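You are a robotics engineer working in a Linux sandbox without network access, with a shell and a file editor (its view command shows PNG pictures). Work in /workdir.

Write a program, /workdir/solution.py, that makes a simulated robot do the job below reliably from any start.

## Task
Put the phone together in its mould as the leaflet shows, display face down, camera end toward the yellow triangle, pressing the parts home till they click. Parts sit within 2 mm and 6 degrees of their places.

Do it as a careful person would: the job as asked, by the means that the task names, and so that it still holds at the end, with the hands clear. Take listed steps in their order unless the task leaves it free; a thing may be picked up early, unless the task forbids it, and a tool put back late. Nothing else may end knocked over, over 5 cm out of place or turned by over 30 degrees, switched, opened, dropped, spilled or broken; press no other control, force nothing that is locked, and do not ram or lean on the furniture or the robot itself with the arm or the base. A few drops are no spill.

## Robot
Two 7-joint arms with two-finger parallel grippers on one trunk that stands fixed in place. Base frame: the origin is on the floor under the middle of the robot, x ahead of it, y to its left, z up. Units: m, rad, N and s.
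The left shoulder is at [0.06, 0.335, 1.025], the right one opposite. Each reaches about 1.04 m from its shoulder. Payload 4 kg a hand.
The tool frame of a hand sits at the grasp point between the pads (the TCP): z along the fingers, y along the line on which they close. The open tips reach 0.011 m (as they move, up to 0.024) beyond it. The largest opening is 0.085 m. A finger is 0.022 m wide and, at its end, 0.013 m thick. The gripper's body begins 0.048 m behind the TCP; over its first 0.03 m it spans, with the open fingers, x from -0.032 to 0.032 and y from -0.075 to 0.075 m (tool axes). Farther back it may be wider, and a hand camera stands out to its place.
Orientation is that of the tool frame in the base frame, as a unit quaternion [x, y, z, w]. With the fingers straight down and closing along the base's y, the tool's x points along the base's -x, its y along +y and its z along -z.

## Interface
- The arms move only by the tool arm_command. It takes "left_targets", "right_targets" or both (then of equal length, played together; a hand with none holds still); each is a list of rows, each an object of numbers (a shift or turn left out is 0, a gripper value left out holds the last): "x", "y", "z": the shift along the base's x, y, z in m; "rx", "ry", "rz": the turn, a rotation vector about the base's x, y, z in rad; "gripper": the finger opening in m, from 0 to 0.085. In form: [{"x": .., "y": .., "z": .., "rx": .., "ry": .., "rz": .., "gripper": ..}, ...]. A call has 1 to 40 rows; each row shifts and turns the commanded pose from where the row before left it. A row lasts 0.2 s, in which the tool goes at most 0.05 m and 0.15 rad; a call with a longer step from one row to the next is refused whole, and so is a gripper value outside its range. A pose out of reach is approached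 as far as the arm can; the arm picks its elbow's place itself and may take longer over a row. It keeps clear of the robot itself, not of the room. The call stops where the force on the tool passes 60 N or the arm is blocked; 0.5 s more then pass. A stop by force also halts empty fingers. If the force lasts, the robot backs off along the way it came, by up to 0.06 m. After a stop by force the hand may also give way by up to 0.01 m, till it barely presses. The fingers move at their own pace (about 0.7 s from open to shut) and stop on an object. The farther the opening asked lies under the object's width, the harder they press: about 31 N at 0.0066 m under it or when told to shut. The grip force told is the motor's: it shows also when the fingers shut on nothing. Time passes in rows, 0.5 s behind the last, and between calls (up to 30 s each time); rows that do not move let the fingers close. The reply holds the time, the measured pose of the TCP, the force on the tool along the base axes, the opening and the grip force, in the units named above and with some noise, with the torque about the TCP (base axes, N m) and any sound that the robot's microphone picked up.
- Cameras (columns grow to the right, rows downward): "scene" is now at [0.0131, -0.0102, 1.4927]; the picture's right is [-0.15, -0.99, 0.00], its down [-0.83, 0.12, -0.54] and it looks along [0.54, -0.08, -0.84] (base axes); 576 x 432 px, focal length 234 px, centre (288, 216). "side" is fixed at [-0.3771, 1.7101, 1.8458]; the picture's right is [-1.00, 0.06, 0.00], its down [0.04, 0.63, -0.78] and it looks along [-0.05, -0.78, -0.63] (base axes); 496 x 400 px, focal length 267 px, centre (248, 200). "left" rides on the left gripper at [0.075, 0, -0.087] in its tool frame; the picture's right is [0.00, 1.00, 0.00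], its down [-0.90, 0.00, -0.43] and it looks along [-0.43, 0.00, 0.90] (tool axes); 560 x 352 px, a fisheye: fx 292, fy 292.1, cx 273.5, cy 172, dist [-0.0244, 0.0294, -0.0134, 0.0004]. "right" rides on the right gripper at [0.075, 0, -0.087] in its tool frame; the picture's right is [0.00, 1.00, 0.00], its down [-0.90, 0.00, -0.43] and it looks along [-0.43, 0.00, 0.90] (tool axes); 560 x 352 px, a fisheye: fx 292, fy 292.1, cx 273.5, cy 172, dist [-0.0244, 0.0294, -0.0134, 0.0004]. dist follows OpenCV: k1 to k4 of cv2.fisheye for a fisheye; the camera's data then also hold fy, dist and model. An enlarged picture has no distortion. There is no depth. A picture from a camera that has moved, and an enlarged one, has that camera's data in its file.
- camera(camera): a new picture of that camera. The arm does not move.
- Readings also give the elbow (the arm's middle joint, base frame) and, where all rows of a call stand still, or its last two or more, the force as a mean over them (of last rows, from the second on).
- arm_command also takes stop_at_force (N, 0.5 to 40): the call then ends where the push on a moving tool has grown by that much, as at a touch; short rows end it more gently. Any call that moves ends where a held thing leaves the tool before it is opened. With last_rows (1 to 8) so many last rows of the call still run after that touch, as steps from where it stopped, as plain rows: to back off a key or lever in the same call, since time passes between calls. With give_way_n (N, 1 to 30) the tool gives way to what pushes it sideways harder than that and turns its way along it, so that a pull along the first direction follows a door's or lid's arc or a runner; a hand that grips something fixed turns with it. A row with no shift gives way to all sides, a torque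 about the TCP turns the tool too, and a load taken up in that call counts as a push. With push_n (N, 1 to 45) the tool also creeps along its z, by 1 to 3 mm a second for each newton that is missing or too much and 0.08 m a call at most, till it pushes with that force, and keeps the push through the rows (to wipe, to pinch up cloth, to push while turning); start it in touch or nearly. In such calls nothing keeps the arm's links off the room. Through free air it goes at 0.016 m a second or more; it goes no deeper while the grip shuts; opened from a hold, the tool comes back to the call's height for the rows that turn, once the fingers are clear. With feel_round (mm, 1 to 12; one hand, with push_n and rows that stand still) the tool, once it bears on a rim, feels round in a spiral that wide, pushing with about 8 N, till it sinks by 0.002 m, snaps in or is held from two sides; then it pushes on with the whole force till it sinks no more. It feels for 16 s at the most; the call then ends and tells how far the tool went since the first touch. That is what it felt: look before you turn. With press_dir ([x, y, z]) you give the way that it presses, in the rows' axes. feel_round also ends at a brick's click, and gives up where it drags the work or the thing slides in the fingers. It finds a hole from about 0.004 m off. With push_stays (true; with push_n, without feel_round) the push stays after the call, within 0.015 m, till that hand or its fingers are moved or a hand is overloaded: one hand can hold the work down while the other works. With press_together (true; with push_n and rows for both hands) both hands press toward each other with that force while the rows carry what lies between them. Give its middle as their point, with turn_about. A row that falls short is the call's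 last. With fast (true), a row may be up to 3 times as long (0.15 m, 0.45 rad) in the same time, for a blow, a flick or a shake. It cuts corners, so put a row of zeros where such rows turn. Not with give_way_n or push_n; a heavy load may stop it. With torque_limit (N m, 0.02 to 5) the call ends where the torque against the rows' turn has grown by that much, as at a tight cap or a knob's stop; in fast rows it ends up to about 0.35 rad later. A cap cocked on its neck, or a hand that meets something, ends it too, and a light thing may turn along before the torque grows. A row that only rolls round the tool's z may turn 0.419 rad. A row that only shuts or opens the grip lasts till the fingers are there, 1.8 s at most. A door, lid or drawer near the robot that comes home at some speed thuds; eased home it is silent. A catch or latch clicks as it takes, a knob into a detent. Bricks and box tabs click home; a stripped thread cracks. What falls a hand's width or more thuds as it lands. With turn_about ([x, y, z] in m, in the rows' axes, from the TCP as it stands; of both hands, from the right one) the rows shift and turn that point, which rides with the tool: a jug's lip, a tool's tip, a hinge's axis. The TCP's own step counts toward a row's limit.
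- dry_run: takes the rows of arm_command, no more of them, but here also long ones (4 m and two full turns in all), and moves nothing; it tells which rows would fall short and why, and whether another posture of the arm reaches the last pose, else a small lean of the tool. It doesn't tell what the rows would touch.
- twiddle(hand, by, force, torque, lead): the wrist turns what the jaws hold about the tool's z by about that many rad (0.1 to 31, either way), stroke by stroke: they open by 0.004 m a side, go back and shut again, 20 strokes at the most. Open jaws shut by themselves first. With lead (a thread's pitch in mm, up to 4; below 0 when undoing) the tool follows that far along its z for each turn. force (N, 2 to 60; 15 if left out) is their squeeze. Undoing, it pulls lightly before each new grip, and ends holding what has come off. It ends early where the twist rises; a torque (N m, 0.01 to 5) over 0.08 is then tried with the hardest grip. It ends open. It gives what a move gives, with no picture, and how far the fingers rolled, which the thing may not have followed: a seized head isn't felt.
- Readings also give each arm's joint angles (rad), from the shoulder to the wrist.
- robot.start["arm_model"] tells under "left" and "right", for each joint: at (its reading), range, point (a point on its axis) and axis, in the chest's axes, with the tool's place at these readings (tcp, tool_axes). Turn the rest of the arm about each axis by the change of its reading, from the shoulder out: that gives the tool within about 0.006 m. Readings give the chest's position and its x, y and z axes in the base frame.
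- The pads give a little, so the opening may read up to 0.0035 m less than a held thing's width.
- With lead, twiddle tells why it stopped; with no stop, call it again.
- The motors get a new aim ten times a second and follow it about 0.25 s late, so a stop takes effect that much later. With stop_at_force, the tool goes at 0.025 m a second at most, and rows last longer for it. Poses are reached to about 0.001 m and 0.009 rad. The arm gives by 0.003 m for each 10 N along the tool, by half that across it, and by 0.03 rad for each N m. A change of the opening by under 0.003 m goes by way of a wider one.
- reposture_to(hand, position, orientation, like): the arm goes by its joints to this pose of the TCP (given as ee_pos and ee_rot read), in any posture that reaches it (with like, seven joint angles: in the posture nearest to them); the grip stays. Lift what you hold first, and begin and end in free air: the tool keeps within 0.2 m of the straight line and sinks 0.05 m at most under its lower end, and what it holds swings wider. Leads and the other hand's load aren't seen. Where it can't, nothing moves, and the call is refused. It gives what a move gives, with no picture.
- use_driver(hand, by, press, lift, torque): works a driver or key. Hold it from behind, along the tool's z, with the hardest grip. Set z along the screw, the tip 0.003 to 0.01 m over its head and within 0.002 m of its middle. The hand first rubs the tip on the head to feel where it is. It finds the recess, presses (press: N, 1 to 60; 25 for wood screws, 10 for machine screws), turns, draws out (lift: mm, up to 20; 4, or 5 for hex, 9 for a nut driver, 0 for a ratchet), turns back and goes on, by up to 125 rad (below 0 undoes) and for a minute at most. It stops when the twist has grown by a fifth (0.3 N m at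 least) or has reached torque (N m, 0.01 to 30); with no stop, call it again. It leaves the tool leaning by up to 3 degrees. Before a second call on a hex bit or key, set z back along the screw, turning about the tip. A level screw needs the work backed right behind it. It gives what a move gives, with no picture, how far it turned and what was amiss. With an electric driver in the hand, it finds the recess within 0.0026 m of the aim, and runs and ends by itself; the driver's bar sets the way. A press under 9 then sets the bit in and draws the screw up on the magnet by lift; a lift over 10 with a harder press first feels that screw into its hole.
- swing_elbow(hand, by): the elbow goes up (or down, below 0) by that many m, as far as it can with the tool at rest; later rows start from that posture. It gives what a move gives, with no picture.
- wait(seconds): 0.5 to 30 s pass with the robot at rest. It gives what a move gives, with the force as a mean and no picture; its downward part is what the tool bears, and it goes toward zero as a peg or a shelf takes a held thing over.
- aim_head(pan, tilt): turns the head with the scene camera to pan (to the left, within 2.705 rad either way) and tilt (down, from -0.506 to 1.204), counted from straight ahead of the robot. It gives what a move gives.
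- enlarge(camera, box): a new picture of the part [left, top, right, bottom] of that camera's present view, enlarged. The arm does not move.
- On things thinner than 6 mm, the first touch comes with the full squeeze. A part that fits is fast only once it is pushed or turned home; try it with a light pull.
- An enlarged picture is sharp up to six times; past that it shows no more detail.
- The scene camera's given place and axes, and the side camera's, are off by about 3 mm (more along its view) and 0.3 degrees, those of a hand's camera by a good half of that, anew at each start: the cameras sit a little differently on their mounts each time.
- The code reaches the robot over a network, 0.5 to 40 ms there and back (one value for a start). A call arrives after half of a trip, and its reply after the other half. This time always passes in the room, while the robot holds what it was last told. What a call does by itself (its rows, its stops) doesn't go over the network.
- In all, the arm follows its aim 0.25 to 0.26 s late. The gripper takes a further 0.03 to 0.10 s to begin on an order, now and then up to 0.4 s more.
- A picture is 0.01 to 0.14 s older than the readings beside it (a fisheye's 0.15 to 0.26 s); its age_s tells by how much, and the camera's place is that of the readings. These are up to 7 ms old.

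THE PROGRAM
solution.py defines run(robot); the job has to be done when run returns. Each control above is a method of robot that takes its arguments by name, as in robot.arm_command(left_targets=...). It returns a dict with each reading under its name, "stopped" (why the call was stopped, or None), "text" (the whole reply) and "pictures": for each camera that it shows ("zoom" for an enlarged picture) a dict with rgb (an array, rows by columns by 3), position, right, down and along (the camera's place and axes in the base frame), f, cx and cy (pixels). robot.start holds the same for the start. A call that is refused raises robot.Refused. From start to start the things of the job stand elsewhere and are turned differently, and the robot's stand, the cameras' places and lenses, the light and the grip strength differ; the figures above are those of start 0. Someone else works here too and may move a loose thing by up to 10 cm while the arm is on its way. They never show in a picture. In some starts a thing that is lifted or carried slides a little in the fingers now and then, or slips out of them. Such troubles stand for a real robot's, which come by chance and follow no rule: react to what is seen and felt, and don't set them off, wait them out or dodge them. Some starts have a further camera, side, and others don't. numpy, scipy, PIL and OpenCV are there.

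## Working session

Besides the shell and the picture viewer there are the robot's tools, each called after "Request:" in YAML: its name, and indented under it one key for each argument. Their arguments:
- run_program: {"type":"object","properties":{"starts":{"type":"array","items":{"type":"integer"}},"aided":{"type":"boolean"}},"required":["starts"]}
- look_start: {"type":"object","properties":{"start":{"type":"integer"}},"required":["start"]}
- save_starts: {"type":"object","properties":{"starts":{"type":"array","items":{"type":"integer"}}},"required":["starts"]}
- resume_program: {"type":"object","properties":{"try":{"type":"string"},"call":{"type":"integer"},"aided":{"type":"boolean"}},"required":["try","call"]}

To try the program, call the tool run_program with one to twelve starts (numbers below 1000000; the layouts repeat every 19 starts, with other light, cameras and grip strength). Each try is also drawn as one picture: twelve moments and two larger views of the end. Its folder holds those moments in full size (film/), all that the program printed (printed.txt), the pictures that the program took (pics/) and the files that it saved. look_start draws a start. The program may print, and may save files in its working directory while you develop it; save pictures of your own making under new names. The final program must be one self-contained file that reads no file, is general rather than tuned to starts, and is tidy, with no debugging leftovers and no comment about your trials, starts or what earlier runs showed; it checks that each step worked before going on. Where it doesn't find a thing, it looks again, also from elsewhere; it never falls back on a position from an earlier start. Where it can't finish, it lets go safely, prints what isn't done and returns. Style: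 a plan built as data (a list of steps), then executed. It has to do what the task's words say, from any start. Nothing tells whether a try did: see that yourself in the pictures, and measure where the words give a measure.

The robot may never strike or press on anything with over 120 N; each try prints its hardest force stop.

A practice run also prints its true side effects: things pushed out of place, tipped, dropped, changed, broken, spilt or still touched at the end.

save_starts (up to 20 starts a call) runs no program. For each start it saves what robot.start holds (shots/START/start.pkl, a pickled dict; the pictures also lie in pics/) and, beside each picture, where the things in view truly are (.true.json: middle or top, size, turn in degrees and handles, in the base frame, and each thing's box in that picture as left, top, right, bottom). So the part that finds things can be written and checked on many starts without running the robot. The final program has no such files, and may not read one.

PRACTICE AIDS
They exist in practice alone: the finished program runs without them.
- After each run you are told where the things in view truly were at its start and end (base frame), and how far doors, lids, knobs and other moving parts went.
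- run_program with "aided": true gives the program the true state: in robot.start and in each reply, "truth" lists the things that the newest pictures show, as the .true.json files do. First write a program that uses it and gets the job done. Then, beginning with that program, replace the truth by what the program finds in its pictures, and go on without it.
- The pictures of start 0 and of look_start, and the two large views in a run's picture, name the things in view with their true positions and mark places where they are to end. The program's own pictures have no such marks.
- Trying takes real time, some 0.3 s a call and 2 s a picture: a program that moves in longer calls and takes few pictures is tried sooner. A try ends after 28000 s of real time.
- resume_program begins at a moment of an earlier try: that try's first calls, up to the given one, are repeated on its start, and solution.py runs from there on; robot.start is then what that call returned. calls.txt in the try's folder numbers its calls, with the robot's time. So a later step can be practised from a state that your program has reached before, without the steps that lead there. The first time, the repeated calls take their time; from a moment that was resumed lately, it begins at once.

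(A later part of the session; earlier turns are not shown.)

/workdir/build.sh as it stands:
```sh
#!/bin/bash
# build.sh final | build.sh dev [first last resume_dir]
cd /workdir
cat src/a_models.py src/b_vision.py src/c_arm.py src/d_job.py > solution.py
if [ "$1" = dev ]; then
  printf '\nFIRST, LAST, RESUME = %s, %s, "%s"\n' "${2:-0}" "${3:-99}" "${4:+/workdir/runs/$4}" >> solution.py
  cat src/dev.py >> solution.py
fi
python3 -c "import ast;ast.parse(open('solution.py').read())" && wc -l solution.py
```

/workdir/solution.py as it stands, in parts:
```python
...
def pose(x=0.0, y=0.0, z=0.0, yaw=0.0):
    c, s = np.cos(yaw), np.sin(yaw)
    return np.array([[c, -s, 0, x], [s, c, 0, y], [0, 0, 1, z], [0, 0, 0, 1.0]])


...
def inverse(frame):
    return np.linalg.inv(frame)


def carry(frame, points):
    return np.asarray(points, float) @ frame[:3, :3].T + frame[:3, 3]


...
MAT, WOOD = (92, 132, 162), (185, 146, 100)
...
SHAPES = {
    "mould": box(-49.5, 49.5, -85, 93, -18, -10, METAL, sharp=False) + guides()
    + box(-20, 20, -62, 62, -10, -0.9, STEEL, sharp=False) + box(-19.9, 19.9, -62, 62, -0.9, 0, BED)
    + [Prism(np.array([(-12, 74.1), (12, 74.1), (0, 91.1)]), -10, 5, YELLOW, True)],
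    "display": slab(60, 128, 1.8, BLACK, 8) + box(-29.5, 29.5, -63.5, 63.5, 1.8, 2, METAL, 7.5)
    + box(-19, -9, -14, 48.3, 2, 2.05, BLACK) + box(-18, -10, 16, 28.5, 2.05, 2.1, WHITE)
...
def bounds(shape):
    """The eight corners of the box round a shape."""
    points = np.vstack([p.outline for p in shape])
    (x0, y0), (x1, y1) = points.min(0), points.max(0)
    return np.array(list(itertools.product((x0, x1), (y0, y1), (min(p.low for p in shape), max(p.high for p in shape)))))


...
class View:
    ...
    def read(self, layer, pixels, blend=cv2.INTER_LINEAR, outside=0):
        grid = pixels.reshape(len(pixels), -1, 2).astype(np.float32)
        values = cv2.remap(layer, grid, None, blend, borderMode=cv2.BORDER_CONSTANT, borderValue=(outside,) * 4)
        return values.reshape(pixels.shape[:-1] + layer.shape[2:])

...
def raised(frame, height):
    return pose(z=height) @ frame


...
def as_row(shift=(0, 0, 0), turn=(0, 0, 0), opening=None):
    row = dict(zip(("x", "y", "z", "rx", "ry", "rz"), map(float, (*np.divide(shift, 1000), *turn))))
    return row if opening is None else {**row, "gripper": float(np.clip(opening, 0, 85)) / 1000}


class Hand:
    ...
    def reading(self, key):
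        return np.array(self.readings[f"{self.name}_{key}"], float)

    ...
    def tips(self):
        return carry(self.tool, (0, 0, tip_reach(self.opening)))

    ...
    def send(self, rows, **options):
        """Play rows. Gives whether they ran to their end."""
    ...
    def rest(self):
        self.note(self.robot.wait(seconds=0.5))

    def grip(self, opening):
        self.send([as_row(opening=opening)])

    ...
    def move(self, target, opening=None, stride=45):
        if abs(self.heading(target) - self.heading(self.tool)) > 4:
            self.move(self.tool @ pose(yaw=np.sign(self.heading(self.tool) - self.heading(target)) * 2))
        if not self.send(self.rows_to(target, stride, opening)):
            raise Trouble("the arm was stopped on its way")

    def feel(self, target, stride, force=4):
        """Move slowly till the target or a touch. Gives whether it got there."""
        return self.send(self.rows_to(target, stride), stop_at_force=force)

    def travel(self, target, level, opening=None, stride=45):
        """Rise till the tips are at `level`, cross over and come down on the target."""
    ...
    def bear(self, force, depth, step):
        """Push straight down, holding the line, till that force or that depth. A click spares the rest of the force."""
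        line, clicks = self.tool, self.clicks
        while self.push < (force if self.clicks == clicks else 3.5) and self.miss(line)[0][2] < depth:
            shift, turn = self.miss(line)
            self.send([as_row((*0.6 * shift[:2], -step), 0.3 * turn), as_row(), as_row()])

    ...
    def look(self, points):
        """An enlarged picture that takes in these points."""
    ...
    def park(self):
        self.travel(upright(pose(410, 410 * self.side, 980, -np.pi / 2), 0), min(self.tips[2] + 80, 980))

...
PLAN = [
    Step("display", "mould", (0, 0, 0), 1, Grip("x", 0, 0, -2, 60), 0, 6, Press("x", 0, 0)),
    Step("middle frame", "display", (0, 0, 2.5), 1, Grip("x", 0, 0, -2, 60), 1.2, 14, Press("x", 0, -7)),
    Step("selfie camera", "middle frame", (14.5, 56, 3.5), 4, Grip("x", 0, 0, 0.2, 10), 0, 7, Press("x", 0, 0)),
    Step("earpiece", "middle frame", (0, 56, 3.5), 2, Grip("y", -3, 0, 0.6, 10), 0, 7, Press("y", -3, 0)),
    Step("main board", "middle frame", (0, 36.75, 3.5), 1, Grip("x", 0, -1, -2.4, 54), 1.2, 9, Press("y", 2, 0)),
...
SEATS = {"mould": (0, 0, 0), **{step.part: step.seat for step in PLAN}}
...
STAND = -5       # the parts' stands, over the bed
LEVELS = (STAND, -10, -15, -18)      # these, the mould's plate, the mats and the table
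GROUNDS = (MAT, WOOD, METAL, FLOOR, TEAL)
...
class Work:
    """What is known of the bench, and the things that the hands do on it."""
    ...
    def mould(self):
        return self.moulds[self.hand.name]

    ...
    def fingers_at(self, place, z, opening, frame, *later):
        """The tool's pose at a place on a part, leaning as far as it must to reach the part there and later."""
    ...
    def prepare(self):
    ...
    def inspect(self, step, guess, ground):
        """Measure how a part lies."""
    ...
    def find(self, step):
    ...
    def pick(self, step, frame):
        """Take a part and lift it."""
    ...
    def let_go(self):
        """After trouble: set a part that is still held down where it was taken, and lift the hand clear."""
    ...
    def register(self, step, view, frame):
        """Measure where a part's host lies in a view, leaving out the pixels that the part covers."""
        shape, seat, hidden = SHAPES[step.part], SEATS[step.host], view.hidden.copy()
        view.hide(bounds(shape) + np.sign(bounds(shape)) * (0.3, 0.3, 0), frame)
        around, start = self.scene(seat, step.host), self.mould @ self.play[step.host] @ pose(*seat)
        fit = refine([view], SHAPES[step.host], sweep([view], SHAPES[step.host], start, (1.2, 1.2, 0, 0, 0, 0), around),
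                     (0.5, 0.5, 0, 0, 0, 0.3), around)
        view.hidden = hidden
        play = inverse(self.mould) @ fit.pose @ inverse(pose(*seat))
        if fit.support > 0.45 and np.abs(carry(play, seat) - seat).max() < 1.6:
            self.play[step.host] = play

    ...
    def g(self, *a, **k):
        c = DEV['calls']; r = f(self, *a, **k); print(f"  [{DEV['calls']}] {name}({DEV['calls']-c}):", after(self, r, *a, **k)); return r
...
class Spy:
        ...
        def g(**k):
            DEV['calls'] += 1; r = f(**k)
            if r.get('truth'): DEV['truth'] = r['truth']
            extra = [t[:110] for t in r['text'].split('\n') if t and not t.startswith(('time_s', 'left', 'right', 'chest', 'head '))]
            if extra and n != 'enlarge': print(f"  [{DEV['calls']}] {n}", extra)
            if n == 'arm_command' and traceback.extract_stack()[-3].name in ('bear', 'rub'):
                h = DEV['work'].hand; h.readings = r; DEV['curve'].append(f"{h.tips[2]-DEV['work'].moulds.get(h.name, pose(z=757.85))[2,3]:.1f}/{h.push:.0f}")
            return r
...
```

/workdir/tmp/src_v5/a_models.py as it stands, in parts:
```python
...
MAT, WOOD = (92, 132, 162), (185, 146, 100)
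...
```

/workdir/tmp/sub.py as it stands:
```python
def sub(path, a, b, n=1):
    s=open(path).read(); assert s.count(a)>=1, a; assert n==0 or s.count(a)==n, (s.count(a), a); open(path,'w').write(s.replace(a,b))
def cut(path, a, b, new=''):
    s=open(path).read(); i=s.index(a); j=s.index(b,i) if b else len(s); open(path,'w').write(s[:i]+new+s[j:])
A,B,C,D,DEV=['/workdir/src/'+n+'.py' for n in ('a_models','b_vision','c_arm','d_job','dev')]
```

View /workdir/tmp/m.png

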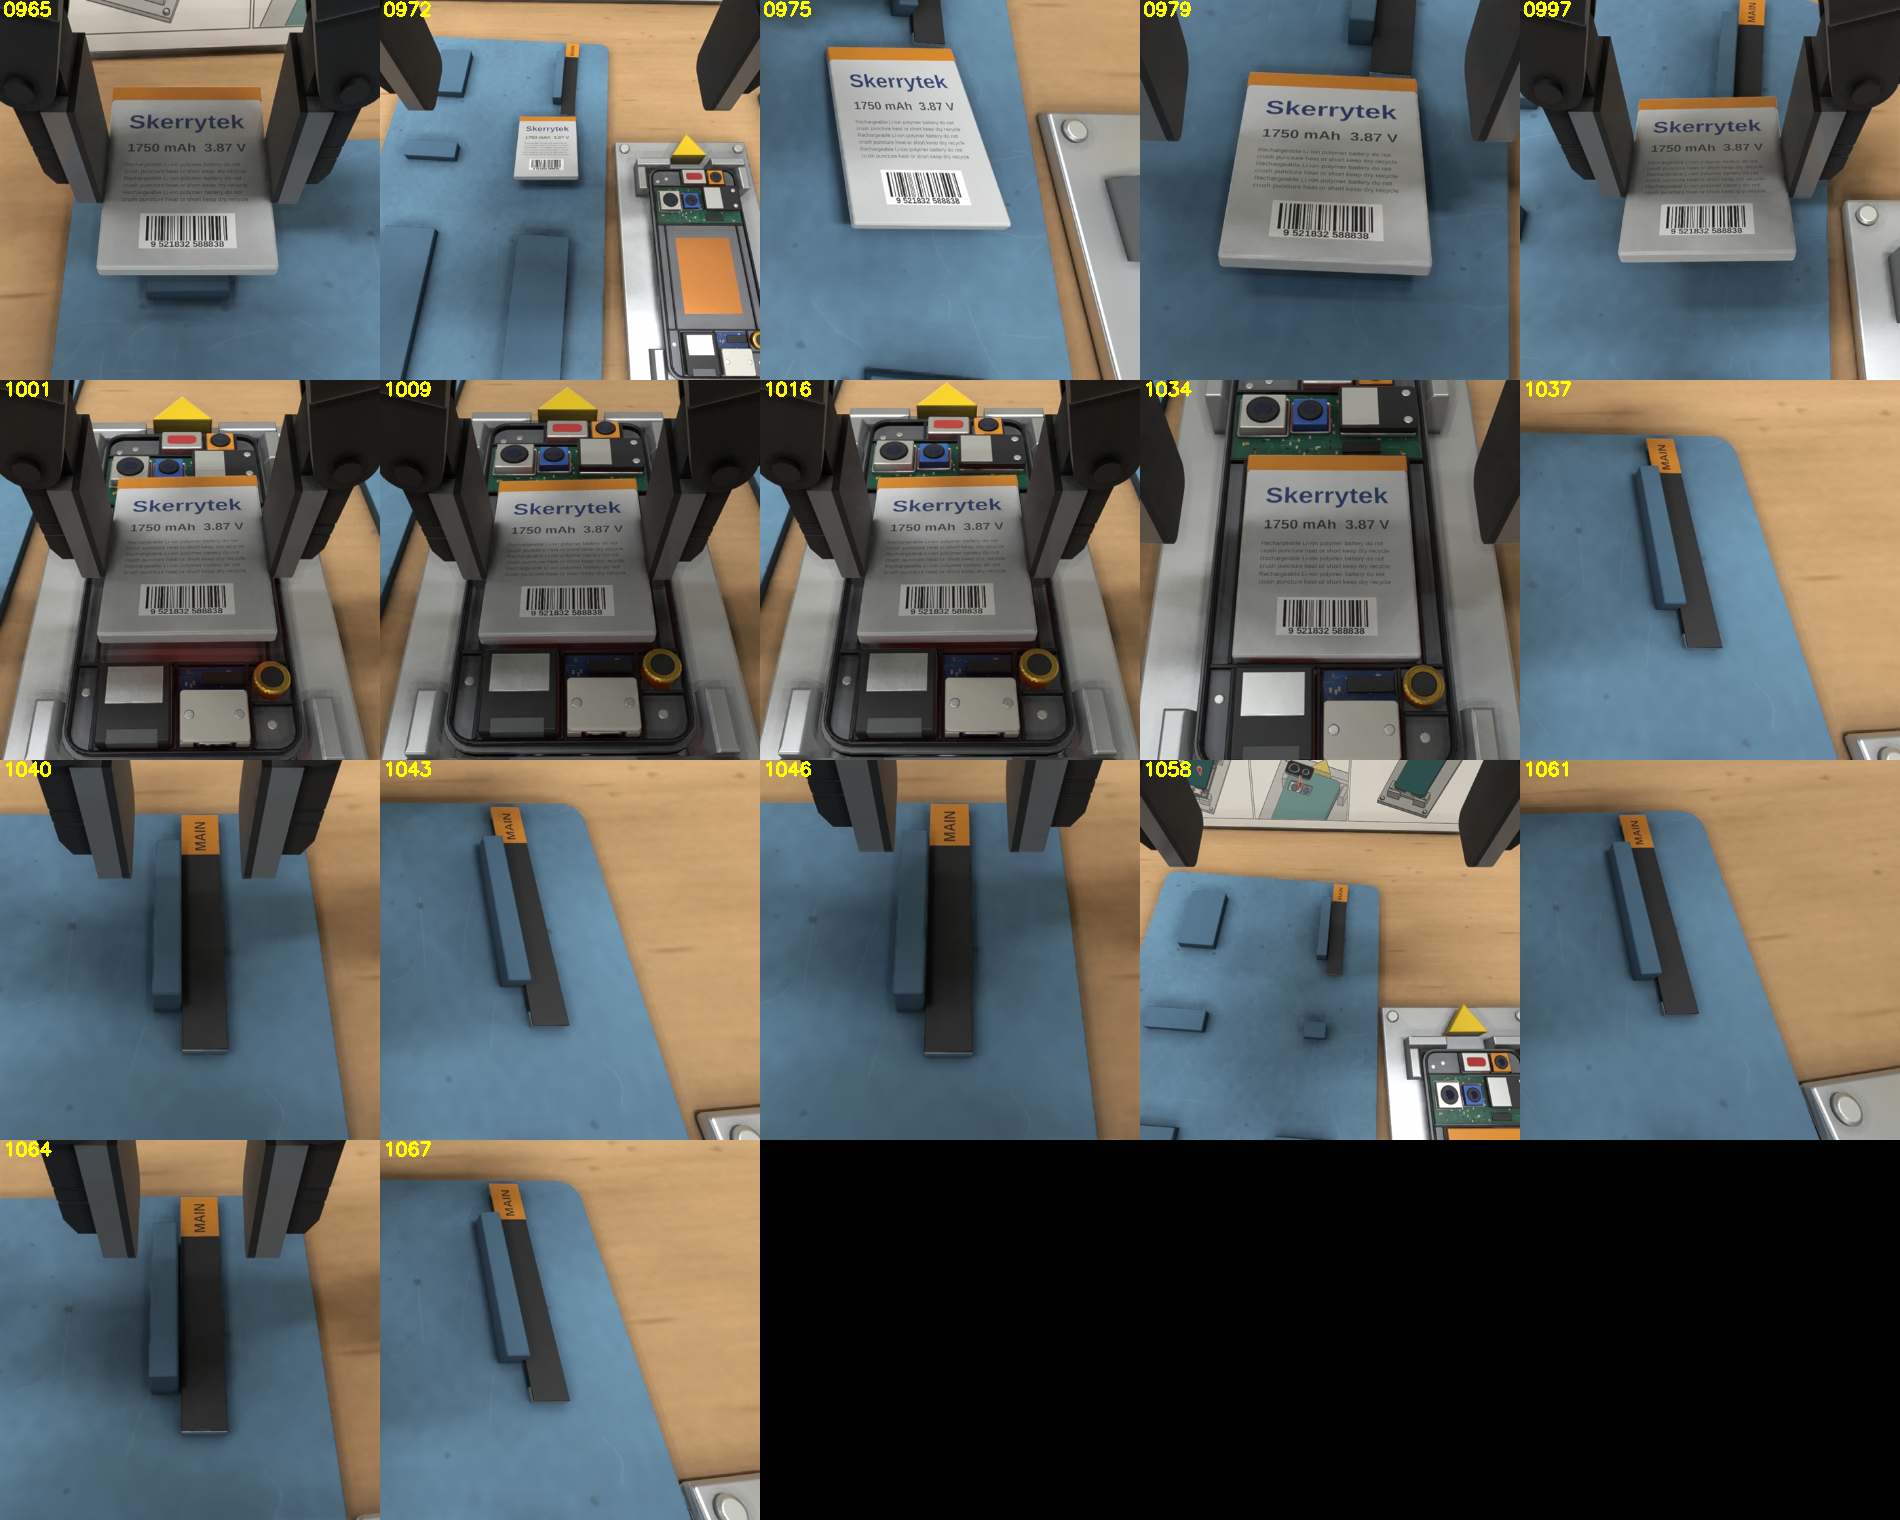

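```bash
cd /workdir
for s in 12 15; do awk '/== 6 main/{f=1} /== 7 board/{f=0} f' runs/036_start$s/log.txt | grep -v "score\|locate\|tri\|drop_of\|inspect" | cut -c1-170 | head -24; done; awk '/== 9 char/{f=1} /== 10 /{f=0} f' runs/036_start12/log.txt | grep -v "score\|locate\|tri\|drop_of\|inspect" | cut -c1-170 | tail -24 | head -16; rm -f tmp/m.png; python3 - <<'E'
import cv2,numpy as np,glob
fs=sorted(glob.glob('/workdir/runs/036_start15/v*.png')); fs=[f for f in fs if 938<int(f[-8:-4])<950 or 38<int(f[-8:-4])<47]; print([f[-8:-4] for f in fs])
ims=[cv2.resize(cv2.imread(f)[::-1,::-1],(380,380)) for f in fs]
for i,f in zip(ims,fs): cv2.putText(i,f[-8:-4],(3,15),0,0.6,(0,255,255),2)
cv2.imwrite('tmp/m.png',np.hstack(ims))
E
```

```text
== 6 main camera (call 486)
    likeliest [(0.68, (142, 90)), (0.55, (197, -21)), (0.5, (-205, -76)), (0.46, (-106, 53))] 1s
  [505] settle(11): 0.0 miss [ 0.26 -0.01 -0.21] [-0.  3. -3.] tips [139.38  89.51  -4.51] w=18.0 gf=0.1 F=[ 0.2 -0.1 -0.3]
  [506] grip(1): tips [139.38  89.51  -4.59] w=13.1 gf=10.2 F=[-0.7  0.3 -0.5]
    ov104 in_hand main camera s=0.74 at [142.79  89.89  23.1 ] deg [0.44 0.04 5.54] moved [0.39 0.03 0.  ]
    ov105 in_hand main camera s=0.74 at [142.8   89.89  23.1 ] deg [0.4  0.03 5.54] moved [ 0.    0.03 -0.  ]
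    ov106 in_hand main camera s=0.75 at [-20.97  40.3   12.19] deg [0.73 0.16 0.35] moved [0.02 0.06 0.  ]
    ov107 register main board s=0.76 at [ 1.01 36.95  3.5 ] deg [ 0.   -0.    0.47] moved [ 0.09 -0.03 -0.  ]
  [529] settle(14): 0.0 miss [-0.21  0.   -0.2 ] [ 0. -3. -2.] tips [-21.45  39.03   7.01] w=12.9 gf=9.9 F=[ 0.6 -1.1 -0.8]
    ov108 in_hand main camera s=0.75 at [-17.8   39.17   6.8 ] deg [ 0.71 -0.03  0.59] moved [0.   0.01 0.  ]
    ov109 register main board s=0.84 at [ 1.49 37.02  3.5 ] deg [ 0.   -0.    0.23] moved [ 0.08  0.06 -0.  ]
  [552] settle(21): 0.0 miss [-0.4   0.25  0.2 ] [-2.  3.  1.] tips [-20.72  39.37   6.61] w=12.9 gf=10.2 F=[0.2 0.1 0.4]
    ov110 in_hand main camera s=0.73 at [-17.47  39.37   5.99] deg [1.19 0.1  0.18] moved [-0.01 -0.02  0.  ]
    ov111 register main board s=0.83 at [ 1.38 36.87  3.5 ] deg [0.   0.   0.32] moved [ 0.29 -0.15 -0.  ]
  [562] settle(8): 0.0 miss [0.3 0.3 0.3] [-0. -4.  5.] tips [-20.78  38.5    6.51] w=12.9 gf=10.0 F=[-0.9 -0.6 -0.6]
    ov112 in_hand main camera s=0.74 at [-17.26  38.67   6.3 ] deg [ 0.74 -0.01  0.02] moved [-0.02 -0.01  0.  ]
    ov113 register main board s=0.85 at [ 1.45 36.26  3.5 ] deg [0.   0.   0.29] moved [ 0.07 -0.2  -0.  ]
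  [572] settle(8): 0.0 miss [0.25 0.3  0.3 ] [ 0.  7. -1.] tips [-20.68  37.97   6.51] w=12.9 gf=10.4 F=[-0.5  0.6 -0.7]
    ov114 in_hand main camera s=0.74 at [-17.23  37.99   5.9 ] deg [ 1.47 -0.03  0.35] moved [0.02 0.01 0.  ]
    ov115 register main board s=0.81 at [ 1.35 36.27  3.5 ] deg [0.   0.   0.22] moved [ 0.3   0.01 -0.  ]
  [575] grip(1): tips [-20.88  37.87   6.42] w=14.2 gf=0.0 F=[-0.2 -1.   0. ]
  [579] grip(1): tips [-20.38  38.37  19.83] w=0.0 gf=18.0 F=[ 0.5  0.  -1. ]
  [581] settle(1): 0.0 miss [-0.46  0.54 -0.03] [6. 0. 3.] tips [-19.91  38.8   12.13] w=0.0 gf=18.1 F=[-0.5  0.6 -0.4]
  [584] arm_command ['heard: snap']
== 6 main camera (call 501)
    likeliest [(0.81, (163, 42)), (0.72, (163, 42)), (0.48, (-207, -13)), (0.46, (-208, -37))] 1s
  [517] settle(8): 0.0 miss [-0.12  0.42  0.27] [ 1.  1. -3.] tips [160.93  41.9   -5.  ] w=17.9 gf=0.0 F=[0.  0.2 0.7]
  [518] grip(1): tips [160.93  41.9   -5.07] w=12.9 gf=9.8 F=[-0.7 -0.2  0.3]
    ov111 in_hand main camera s=0.73 at [162.66  43.32  25.1 ] deg [0.29 0.01 2.87] moved [0.27 0.07 0.  ]
    ov112 in_hand main camera s=0.73 at [162.67  43.32  25.1 ] deg [0.31 0.   2.87] moved [-0.13  0.07 -0.  ]
    ov113 in_hand main camera s=0.74 at [-17.42  41.98  12.99] deg [0.22 0.14 0.11] moved [-0.02  0.    0.  ]
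    ov114 register main board s=0.75 at [ 0.82 36.72  3.5 ] deg [0.   0.   0.56] moved [ 0.1   0.06 -0.  ]
  [546] settle(19): 0.0 miss [-0.39  0.22  0.4 ] [-1. -6. -1.] tips [-20.8   38.97   5.93] w=12.9 gf=8.9 F=[ 0.1 -0.5 -0.7]
    ov115 in_hand main camera s=0.76 at [-17.89  39.23   6.29] deg [0.37 0.12 0.6 ] moved [0.02 0.02 0.  ]
    ov116 register main board s=0.85 at [ 0.87 36.51  3.5 ] deg [0.   0.   0.25] moved [ 0.05 -0.2  -0.  ]
  [552] settle(4): 0.0 miss [-0.17  0.05  0.3 ] [2. 6. 3.] tips [-20.93  38.64   6.03] w=12.9 gf=9.4 F=[ 0.3 -0.4 -0.7]
    ov117 in_hand main camera s=0.76 at [-17.78  38.68   5.91] deg [ 0.81 -0.15  0.11] moved [0.   0.01 0.  ]
    ov118 register main board s=0.86 at [ 1.43 36.55  3.5 ] deg [ 0.    0.   -0.13] moved [ 0.16  0.03 -0.  ]
  [568] settle(14): 0.0 miss [-0.07 -0.02 -0.3 ] [7. 4. 1.] tips [-20.43  38.71   6.63] w=12.9 gf=9.3 F=[-0.6  0.3 -0.4]
    ov119 in_hand main camera s=0.74 at [-17.27  38.8    6.62] deg [ 0.87 -0.42 -0.21] moved [ 0.01 -0.    0.  ]
    ov120 register main board s=0.88 at [ 1.31 36.88  3.5 ] deg [ 0.    0.   -0.39] moved [ 0.27 -0.06 -0.  ]
  [581] settle(11): 0.0 miss [ 0.3  -0.27  0.4 ] [ 0.  3. -3.] tips [-20.8   38.78   5.93] w=12.9 gf=9.1 F=[-0.4  0.4  1.6]
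    ov121 in_hand main camera s=0.77 at [-17.92  38.78   5.9 ] deg [ 0.96 -0.12 -0.21] moved [-0.01 -0.02 -0.  ]
    ov122 register main board s=0.78 at [ 1.02 36.49  3.5 ] deg [ 0.    0.   -0.21] moved [ 0.11  0.01 -0.  ]
  [584] grip(1): tips [-20.97  38.71   5.93] w=13.9 gf=0.1 F=[ 0.4 -0.1 -0.7]
  [588] grip(1): tips [-20.4   39.17  20.94] w=0.2 gf=16.3 F=[0.  0.5 0. ]
  [595] settle(6): 0.0 miss [0.24 0.77 0.35] [0. 3. 1.] tips [-20.    38.48  11.74] w=0.2 gf=15.7 F=[ 0.6 -0.4  0.7]
  [598] arm_command ['heard: snap']
    ov160 register middle frame s=0.67 at [-0.63  0.32  2.5 ] deg [ 0.   -0.    0.32] moved [-0.   0.4  0. ]
  [806] grip(1): tips [  5.89 -60.66   7.32] w=10.2 gf=0.1 F=[-0.4  0.   0.1]
  [810] grip(1): tips [  6.91 -54.76  18.53] w=0.0 gf=18.7 F=[0.1 0.3 0.2]
  [818] settle(7): 0.0 miss [ 0.31 -0.07  0.17] [ 6. -2.  0.] tips [  6.81 -55.06  10.33] w=0.0 gf=18.0 F=[ 0.   0.6 -0.1]
  [826] bear(8): clicks 0 9.4/0 9.5/0 8.8/3 8.5/4 7.7/5 7.6/8 7.4/7 7.3/11 tips [  6.61 -54.36   7.33] w=0.0 gf=12.9 F=[ 0.8 -0.9 11.3]
  [827] press(20): PROUD 0.06
    ov161 register middle frame s=0.87 at [0.08 0.6  2.5 ] deg [ 0.   -0.    0.39] moved [-0.09  0.28  0.  ]
    ov162 examine charging board s=0.79 at [  7.12 -50.2    6.25] deg [-0.07  2.36 -3.17] moved [ 0.28 -0.04  0.57]
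  [833] examine(6): LIES [-0.5  -0.75  2.35] deg [-0.07  2.36 -3.56]
  [842] settle(7): 0.0 miss [ 0.21 -0.21 -0.38] [-4. -0.  9.] tips [  7.49 -60.9    7.52] w=14.2 gf=0.0 F=[-0.8 -0.3  0.3]
  [843] grip(1): tips [  7.29 -60.71   7.99] w=6.2 gf=0.2 F=[-0.1  0.3  0.8]
  [850] settle(7): 0.0 miss [-0.29  0.24  0.22] [ 6.  2. -1.] tips [  7.93 -59.65   6.95] w=7.8 gf=3.0 F=[-0.4 -0.1  1.9]
  [851] grip(1): tips [  7.93 -59.65   6.91] w=11.0 gf=0.1 F=[-0.1 -0.8  0.5]
  [852] centre(19): CENTRED
  [854] grip(1): tips [  7.47 -55.56  19.23] w=0.0 gf=18.4 F=[-0.9  0.6 -0.7]
  [855] settle(0): 0.0 miss [-0.09  0.01 -0.13] [-4.  2. -1.] tips [  7.67 -54.36  10.63] w=0.0 gf=18.9 F=[ 0.5  0.5 -0.1]
['0040', '0043', '0046', '0943', '0947']
```

View /workdir/tmp/m.png

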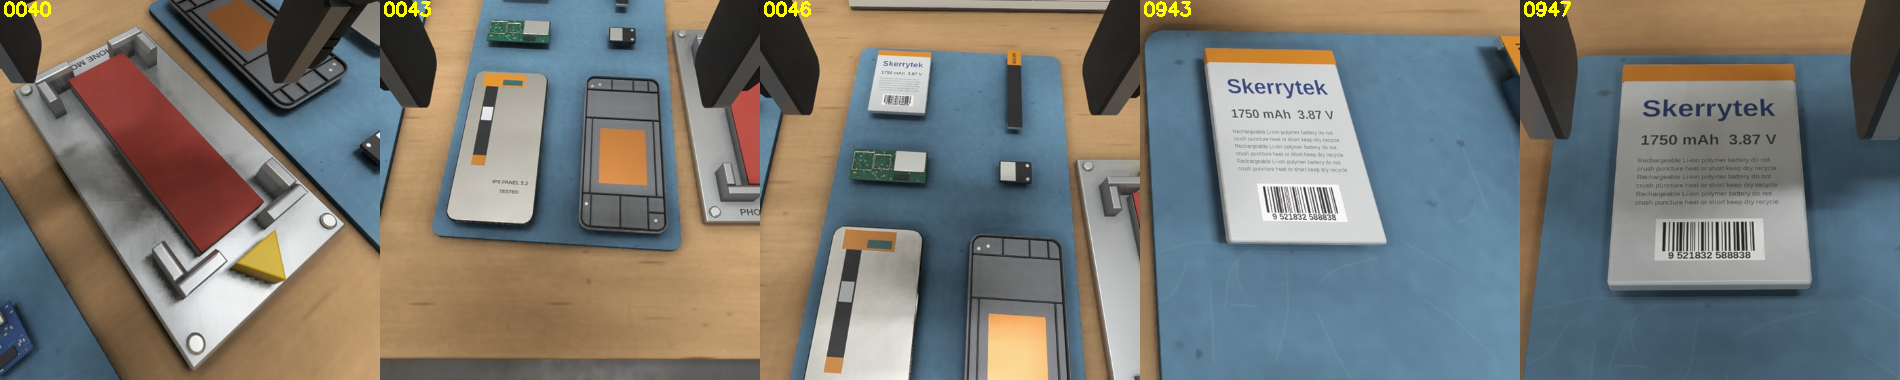

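```bash
cd /workdir && python3 - <<'E'
exec(open('/workdir/tmp/sub.py').read())
sub(D,'LEVELS = (STAND, -10, -15, -18)','LEVELS = (STAND, -10, -13, -18)')
sub(D,'np.abs(carry(play, seat) - seat).max() < 1.6','np.abs(carry(play, seat) - seat).max() < 2.3')
E
cat > tmp/e11.py <<'E'

def _run(robot):
    w = Work(robot); w.prepare(); S = {s.part: s for s in PLAN}
    first = abs(w.mould[0, 3] - 505) < 20
    jobs = [('main board', (0, -125, -18, 0)), ('board cover', (-140, 40, -13, 0)), ('lens cover', (0, 125, -18, 0))] if first else \
           [('display', (0, -142, -18, np.pi / 2)), ('link cable', (-145, 120, -13, 0)), ('middle frame', (0, 140, -13, np.pi / 2))]
    for name, place in jobs:
        step = S[name]; g = step.grip; w.last_seen = None; print('== ', name)
        try:
            w.pick(step, w.find(step)); h = w.hand
            dest = w.mould @ pose(*place)
            def down():
                t = raised(dest, 3) @ inverse(w.held); h.travel(raised(t, 3), w.level, stride=25); h.feel(raised(t, -3), 1.5, 2); h.grip(g.width + 3); w.held = None
                h.move(raised(h.tool, 10), stride=3)
            down()
            for push, squeeze in ((2, 4), (2, 2.5), (8, 3), (8, 7), (2, 12)):
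                w.last_seen = dest; dest = w.inspect(step, dest, WOOD if place[2] < -15 else MAT); d = inverse(w.mould) @ dest
                t = w.fingers_at(g, 0, g.width + 5, dest)
                h.move(raised(t, 20), g.width + 5); h.feel(raised(t, 2), 4); h._settle(raised(t, 1), 0.4, 0.012); h.bear(push, 4, 1.1)
                z0 = h.tips[2] - dest[2, 3]; h.send([as_row(opening=g.width - squeeze)]); h.rest()
                s = f"R {name} at {d[:3,3]} push {push} sq {squeeze}: z0 {z0:.2f} -> z {h.tips[2]-dest[2,3]:.2f} w {h.opening:.1f} gf {h.reading('finger_force')} F {h.push:.1f}"
                w.held = inverse(h.tool) @ dest
                try:
                    h.move(raised(h.tool, 5), stride=2); h.move(raised(h.tool, 15), stride=5); h.look(carry(dest, bounds(SHAPES[name]) + (0, 0, 18)))
                    tr = [(e['foot_top_z'], e['tilt']) for e in DEV['truth'] or [] if name in e['name']]
                    print(s, f"| up w {h.opening:.1f} gf {h.reading('finger_force')}", tr)
                    if h.reading('finger_force') > 1.5: down()
                except Trouble as e:
                    print(s, '|', e); h.move(raised(h.tool, 15), stride=5)
                w.held = None
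        except Trouble as e: print('T', name, e); w.held = None; w.let_go()
    w.hand.park()
TAIL = 24
E
./build.sh dev 0 99 && cat tmp/e11.py >> solution.py
```

```text
1297 solution.py
```

Request:
run_program:
  starts: [0,2]
  aided: true

```text
start 0: the program ran to its end; ended at 139 s after 98 calls; force stops 0; side effects: none; picture: runs/037_start0/film.png
truly, at the start (base frame, m): cleaned display middle [0.438, 0.174, 0.754], turned -89.0 degrees; earpiece middle [0.421, -0.223, 0.755], turned -89.0 degrees; selfie camera middle [0.469, -0.222, 0.755], turned -89.0 degrees; vibration motor middle [0.517, -0.221, 0.755], turned -89.0 degrees; middle frame middle [0.439, 0.084, 0.755], turned -89.0 degrees; main board middle [0.548, 0.175, 0.754], turned -89.0 degrees; board cover middle [0.549, 0.085, 0.754], turned -89.0 degrees; small battery middle [0.622, 0.176, 0.755], turned -89.0 degrees; link cable middle [0.623, 0.086, 0.755], turned -89.0 degrees; phone back middle [0.463, -0.132, 0.756], turned -89.0 degrees; charging board middle [0.583, -0.116, 0.755], turned -89.0 degrees; main camera middle [0.584, -0.174, 0.755], turned -89.0 degrees; wide camera middle [0.585, -0.232, 0.755], turned -89.0 degrees; loudspeaker middle [0.647, -0.115, 0.755], turned -89.0 degrees; port cover middle [0.648, -0.173, 0.755], turned -89.0 degrees; lens cover middle [0.649, -0.231, 0.754], turned -89.0 degrees
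truly, at the end (base frame, m): cleaned display middle [0.438, 0.174, 0.754], turned -89.0 degrees; earpiece middle [0.421, -0.223, 0.755], turned -89.0 degrees; selfie camera middle [0.469, -0.222, 0.755], turned -89.0 degrees; vibration motor middle [0.517, -0.221, 0.755], turned -89.0 degrees; middle frame middle [0.439, 0.084, 0.755], turned -89.0 degrees; main board middle [0.548, 0.175, 0.754], turned -89.0 degrees; board cover middle [0.549, 0.085, 0.754], turned -89.0 degrees; small battery middle [0.622, 0.176, 0.755], turned -89.0 degrees; link cable middle [0.623, 0.086, 0.755], turned -89.0 degrees; phone back middle [0.463, -0.132, 0.756], turned -89.0 degrees; charging board middle [0.583, -0.116, 0.755], turned -89.0 degrees; main camera middle [0.584, -0.174, 0.755], turned -89.0 degrees; wide camera middle [0.585, -0.232, 0.755], turned -89.0 degrees; loudspeaker middle [0.647, -0.115, 0.755], turned -89.0 degrees; port cover middle [0.648, -0.173, 0.755], turned -89.0 degrees; lens cover middle [0.649, -0.231, 0.754], turned -89.0 degrees
Traceback (most recent call last):
KeyError: 'middle frame'
==  main board

start 2: the program ran to its end; ended at 336 s after 268 calls; force stops 0; side effects: none; picture: runs/037_start2/film.png
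truly, at the start (base frame, m): cleaned display middle [0.508, 0.195, 0.754], turned -87.0 degrees; earpiece middle [0.473, -0.221, 0.755], turned -93.0 degrees; selfie camera middle [0.521, -0.223, 0.755], turned -93.0 degrees; middle frame middle [0.512, 0.105, 0.755], turned -87.0 degrees; main board middle [0.618, 0.2, 0.754], turned -87.0 degrees; board cover middle [0.622, 0.11, 0.754], turned -87.0 degrees; small battery middle [0.692, 0.203, 0.755], turned -87.0 degrees; link cable middle [0.696, 0.113, 0.755], turned -87.0 degrees; phone back middle [0.521, -0.133, 0.756], turned -93.0 degrees; charging board middle [0.641, -0.125, 0.755], turned -93.0 degrees; main camera middle [0.639, -0.183, 0.755], turned -93.0 degrees; port cover middle [0.702, -0.186, 0.755], turned -93.0 degrees; lens cover middle [0.7, -0.244, 0.754], turned -93.0 degrees; spacer sleeve middle [0.465, 0.29, 0.762], turned -90.0 degrees; large parts board middle [0.588, 0.153, 0.748], turned -87.0 degrees; spacer sleeve middle [0.541, 0.29, 0.762], turned -90.0 degrees
truly, at the end (base frame, m): cleaned display middle [0.414, -0.018, 0.741], turned 0.0 degrees; earpiece middle [0.473, -0.221, 0.755], turned -93.0 degrees; selfie camera middle [0.521, -0.223, 0.755], turned -93.0 degrees; middle frame middle [0.512, 0.105, 0.755], turned -87.0 degrees; main board middle [0.618, 0.2, 0.754], turned -87.0 degrees; board cover middle [0.622, 0.11, 0.754], turned -87.0 degrees; small battery middle [0.692, 0.203, 0.755], turned -87.0 degrees; link cable middle [0.696, 0.113, 0.755], turned -87.0 degrees; phone back middle [0.521, -0.133, 0.756], turned -93.0 degrees; charging board middle [0.641, -0.125, 0.755], turned -93.0 degrees; main camera middle [0.639, -0.183, 0.755], turned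 -93.0 degrees; port cover middle [0.702, -0.186, 0.755], turned -93.0 degrees; lens cover middle [0.7, -0.244, 0.754], turned -93.0 degrees; large parts board middle [0.588, 0.153, 0.748], turned -87.0 degrees; spacer sleeve middle [0.693, 0.29, 0.762], turned -90.0 degrees; spacer sleeve middle [0.617, 0.29, 0.762], turned -90.0 degrees
truly, parts that move: press lid turns from 0 (shut) to 105 (open) degrees: -0 at the start, -0 to -0 on the way, -0 at the end
R display at [   0.9  -142.37  -18.  ] push 2 sq 4: z0 -0.40 -> z -0.36 w 59.9 gf 17.4 F 6.1 | up w 59.9 gf 16.0 [([0.756, 0.759], 1)]
R display at [   1.26 -139.62  -18.4 ] push 2 sq 2.5: z0 -1.05 -> z -1.21 w 60.0 gf 8.3 F 6.6 | up w 60.0 gf 7.9 [([0.756, 0.76], 1)]
R display at [   1.44 -140.76  -18.37] push 8 sq 3: z0 -1.56 -> z -1.20 w 60.2 gf 12.8 F 10.7 | up w 60.2 gf 11.7 [([0.753, 0.757], 1)]
R display at [   1.08 -140.84  -18.  ] push 8 sq 7: z0 -0.75 -> z -0.48 w 59.8 gf 36.5 F 12.1 | up w 59.8 gf 35.9 [([0.753, 0.758], 1)]
R display at [   0.74 -140.03  -18.31] push 2 sq 12: z0 -1.37 -> z -0.78 w 60.1 gf 36.9 F 5.6 | up w 60.1 gf 37.0 [([0.757, 0.762], 1)]
Traceback (most recent call last):
KeyError: 'middle frame'
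==  link cable
```

```bash
cd /workdir && python3 - <<'E'
exec(open('/workdir/tmp/sub.py').read())
p='/workdir/tmp/e11.py'
sub(p,"S = {s.part: s for s in PLAN}","S = {s.part: s for s in PLAN}; w.play.update({n: np.eye(4) for n in SEATS})")
sub(p,"[('display', (0, -142, -18, np.pi / 2)), ('link cable', (-145, 120, -13, 0)), ('middle frame', (0, 140, -13, np.pi / 2))]","[('link cable', (-160, 120, -13, 0)), ('middle frame', (0, -142, -18, np.pi / 2)), ('charging board', (0, 125, -18, 0))]")
sub(p,"((2, 4), (2, 2.5), (8, 3), (8, 7), (2, 12))","((2, 4), (2, 2.5), (8, 3), (8, 7))")
E
./build.sh dev 0 99 && cat tmp/e11.py >> solution.py
```

```text
1297 solution.py
```

Request:
run_program:
  starts: [0,2]
  aided: true

```text
start 0: the program ran to its end; ended at 629 s after 485 calls; force stops 0; side effects: none; picture: runs/038_start0/film.png
truly, at the start (base frame, m): cleaned display middle [0.438, 0.174, 0.754], turned -89.0 degrees; earpiece middle [0.421, -0.223, 0.755], turned -89.0 degrees; selfie camera middle [0.469, -0.222, 0.755], turned -89.0 degrees; vibration motor middle [0.517, -0.221, 0.755], turned -89.0 degrees; middle frame middle [0.439, 0.084, 0.755], turned -89.0 degrees; main board middle [0.548, 0.175, 0.754], turned -89.0 degrees; board cover middle [0.549, 0.085, 0.754], turned -89.0 degrees; small battery middle [0.622, 0.176, 0.755], turned -89.0 degrees; link cable middle [0.623, 0.086, 0.755], turned -89.0 degrees; phone back middle [0.463, -0.132, 0.756], turned -89.0 degrees; charging board middle [0.583, -0.116, 0.755], turned -89.0 degrees; main camera middle [0.584, -0.174, 0.755], turned -89.0 degrees; wide camera middle [0.585, -0.232, 0.755], turned -89.0 degrees; loudspeaker middle [0.647, -0.115, 0.755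], turned -89.0 degrees; port cover middle [0.648, -0.173, 0.755], turned -89.0 degrees; lens cover middle [0.649, -0.231, 0.754], turned -89.0 degrees
truly, at the end (base frame, m): cleaned display middle [0.438, 0.174, 0.754], turned -89.0 degrees; earpiece middle [0.421, -0.223, 0.755], turned -89.0 degrees; selfie camera middle [0.469, -0.222, 0.755], turned -89.0 degrees; vibration motor middle [0.517, -0.221, 0.755], turned -89.0 degrees; middle frame middle [0.439, 0.084, 0.755], turned -89.0 degrees; main board middle [0.378, -0.022, 0.741], turned -89.0 degrees; board cover middle [0.549, 0.129, 0.746], turned -90.0 degrees; small battery middle [0.622, 0.176, 0.755], turned -89.0 degrees; link cable middle [0.623, 0.086, 0.755], turned -89.0 degrees; phone back middle [0.463, -0.132, 0.756], turned -89.0 degrees; charging board middle [0.583, -0.116, 0.755], turned -89.0 degrees; main camera middle [0.584, -0.174, 0.755], turned -89.0 degrees; wide camera middle [0.585, -0.232, 0.755], turned -89.0 degrees; loudspeaker middle [0.647, -0.115, 0.755], turned -89.0 degrees; port cover middle [0.648, -0.173, 0.755], turned -89.0 degrees; lens cover middle [0.629, -0.014, 0.741], turned -91.0 degrees
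R main board at [  -0.63 -124.92  -18.  ] push 2 sq 4: z0 0.01 -> z 0.63 w 51.1 gf 5.6 F 8.6 | it slipped out of the fingers
R main board at [   0.29 -126.4   -18.  ] push 2 sq 2.5: z0 0.25 -> z 0.90 w 52.0 gf 2.0 F 8.1 | it slipped out of the fingers
R main board at [   1.07 -126.39  -18.  ] push 8 sq 3: z0 0.02 -> z -0.10 w 52.0 gf 5.9 F 13.5 | it slipped out of the fingers
R main board at [   0.77 -127.58  -18.  ] push 8 sq 7: z0 0.08 -> z 1.27 w 49.7 gf 11.8 F 17.0 | it slipped out of the fingers
R board cover at [-139.64   39.99  -13.  ] push 2 sq 4: z0 0.02 -> z 0.25 w 16.0 gf 15.1 F 2.9 | up w 16.0 gf 14.8 [([0.764, 0.766], 0)]
R board cover at [-139.77   40.52  -13.  ] push 2 sq 2.5: z0 -0.09 -> z -0.03 w 16.9 gf 9.7 F 2.3 | up w 16.9 gf 9.9 [([0.764, 0.768], 2)]
R board cover at [-139.46   41.46  -13.  ] push 8 sq 3: z0 0.01 -> z -0.13 w 16.9 gf 10.8 F 9.0 | up w 16.9 gf 10.6 [([0.76, 0.766], 12)]
R board cover at [-141.28   42.69  -13.  ] push 8 sq 7: z0 0.13 -> z -0.13 w 16.6 gf 20.3 F 7.4 | up w 16.6 gf 19.7 [([0.761, 0.767], 12)]
R lens cover at [ -0.19 124.27 -18.  ] push 2 sq 4: z0 -0.18 -> z -0.08 w 18.3 gf 15.2 F 5.4 | up w 18.3 gf 14.8 [([0.757, 0.76], 0)]
R lens cover at [  0.48 123.84 -18.  ] push 2 sq 2.5: z0 -0.19 -> z -0.09 w 18.1 gf 9.2 F 3.8 | up w 18.1 gf 9.4 [([0.759, 0.762], 1)]
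R lens cover at [  0.41 123.73 -18.  ] push 8 sq 3: z0 -0.07 -> z -0.20 w 17.9 gf 11.4 F 10.3 | up w 17.9 gf 12.1 [([0.754, 0.757], 0)]
R lens cover at [ -0.26 124.2  -18.  ] push 8 sq 7: z0 -0.38 -> z -0.09 w 18.1 gf 31.1 F 11.3 | up w 18.1 gf 30.8 [([0.754, 0.757], 0)]
==  lens cover

start 2: the program ran to its end; ended at 602 s after 487 calls; force stops 0; side effects: none; picture: runs/038_start2/film.png
truly, at the start (base frame, m): cleaned display middle [0.508, 0.195, 0.754], turned -87.0 degrees; earpiece middle [0.473, -0.221, 0.755], turned -93.0 degrees; selfie camera middle [0.521, -0.223, 0.755], turned -93.0 degrees; middle frame middle [0.512, 0.105, 0.755], turned -87.0 degrees; main board middle [0.618, 0.2, 0.754], turned -87.0 degrees; board cover middle [0.622, 0.11, 0.754], turned -87.0 degrees; small battery middle [0.692, 0.203, 0.755], turned -87.0 degrees; link cable middle [0.696, 0.113, 0.755], turned -87.0 degrees; phone back middle [0.521, -0.133, 0.756], turned -93.0 degrees; charging board middle [0.641, -0.125, 0.755], turned -93.0 degrees; main camera middle [0.639, -0.183, 0.755], turned -93.0 degrees; port cover middle [0.702, -0.186, 0.755], turned -93.0 degrees; lens cover middle [0.7, -0.244, 0.754], turned -93.0 degrees; spacer sleeve middle [0.465, 0.29, 0.762], turned -90.0 degrees; large parts board middle [0.588, 0.153, 0.748], turned -87.0 degrees; spacer sleeve middle [0.541, 0.29, 0.762], turned -90.0 degrees
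truly, at the end (base frame, m): cleaned display middle [0.508, 0.194, 0.754], turned -87.0 degrees; earpiece middle [0.473, -0.221, 0.755], turned -93.0 degrees; selfie camera middle [0.521, -0.223, 0.755], turned -93.0 degrees; middle frame middle [0.415, -0.017, 0.742], turned -2.0 degrees; main board middle [0.618, 0.2, 0.754], turned -87.0 degrees; board cover middle [0.622, 0.11, 0.754], turned -87.0 degrees; small battery middle [0.692, 0.203, 0.755], turned -87.0 degrees; link cable middle [0.676, 0.144, 0.75], turned 89.0 degrees; phone back middle [0.521, -0.133, 0.756], turned -93.0 degrees; charging board middle [0.681, -0.013, 0.742], turned -91.0 degrees; main camera middle [0.639, -0.183, 0.755], turned -93.0 degrees; loudspeaker middle [0.705, -0.128, 0.755], turned -93.0 degrees; port cover middle [0.702, -0.186, 0.755], turned -93.0 degrees; lens cover middle [0.7, -0.244, 0.754], turned -93.0 degrees; clamp bar middle [0.501, 0.408, 0.758], turned -90.0 degrees; clamp bar middle [0.501, 0.352, 0.758], turned -90.0 degrees
truly, parts that move: press lid turns from 0 (shut) to 105 (open) degrees: -0 at the start, -0 to -0 on the way, -0 at the end
R link cable at [-160.83  119.27  -13.  ] push 2 sq 4: z0 -0.13 -> z -0.06 w 11.0 gf 18.4 F 5.0 | up w 11.0 gf 18.5 [([0.763, 0.767], 2)]
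R link cable at [-161.    119.55  -13.  ] push 2 sq 2.5: z0 -0.13 -> z -0.06 w 11.0 gf 7.3 F 5.3 | up w 11.0 gf 6.7 [([0.764, 0.77], 9)]
R link cable at [-160.21  120.13  -13.  ] push 8 sq 3: z0 -0.23 -> z -0.23 w 8.0 gf 0.2 F 5.3 | up w 8.0 gf 0.1 [([0.745, 0.756], 90)]
T link cable it is not where it was seen
R middle frame at [   0.16 -142.03  -18.  ] push 2 sq 4: z0 -0.20 -> z -0.14 w 59.3 gf 13.3 F 4.5 | up w 59.3 gf 13.1 [([0.757, 0.761], 1)]
R middle frame at [   0.73 -140.03  -18.  ] push 2 sq 2.5: z0 -0.12 -> z 0.05 w 59.3 gf 5.9 F 5.6 | up w 59.3 gf 5.3 [([0.758, 0.762], 0)]
R middle frame at [   1.21 -139.87  -18.  ] push 8 sq 3: z0 -0.33 -> z 0.05 w 59.7 gf 9.4 F 12.6 | up w 59.7 gf 8.2 [([0.752, 0.757], 1)]
R middle frame at [   1.36 -140.33  -18.  ] push 8 sq 7: z0 -0.40 -> z 0.25 w 59.3 gf 24.4 F 14.2 | up w 59.3 gf 24.0 [([0.753, 0.757], 1)]
R charging board at [  0.51 125.98 -18.  ] push 2 sq 4: z0 0.53 -> z 0.94 w 8.8 gf 27.8 F 4.5 | up w 8.8 gf 27.5 [([0.758, 0.762], 0)]
R charging board at [ -0.66 125.85 -18.  ] push 2 sq 2.5: z0 0.53 -> z 0.75 w 8.4 gf 26.2 F 3.2 | up w 8.4 gf 25.2 [([0.758, 0.762], 0)]
R charging board at [ -1.97 126.07 -18.  ] push 8 sq 3: z0 0.23 -> z 0.74 w 8.8 gf 14.5 F 9.2 | up w 8.8 gf 15.2 [([0.753, 0.757], 0)]
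R charging board at [ -1.94 125.31 -18.  ] push 8 sq 7: z0 0.33 -> z 0.74 w 8.9 gf 14.0 F 8.9 | up w 8.9 gf 14.1 [([0.752, 0.757], 0)]
==  charging board
```

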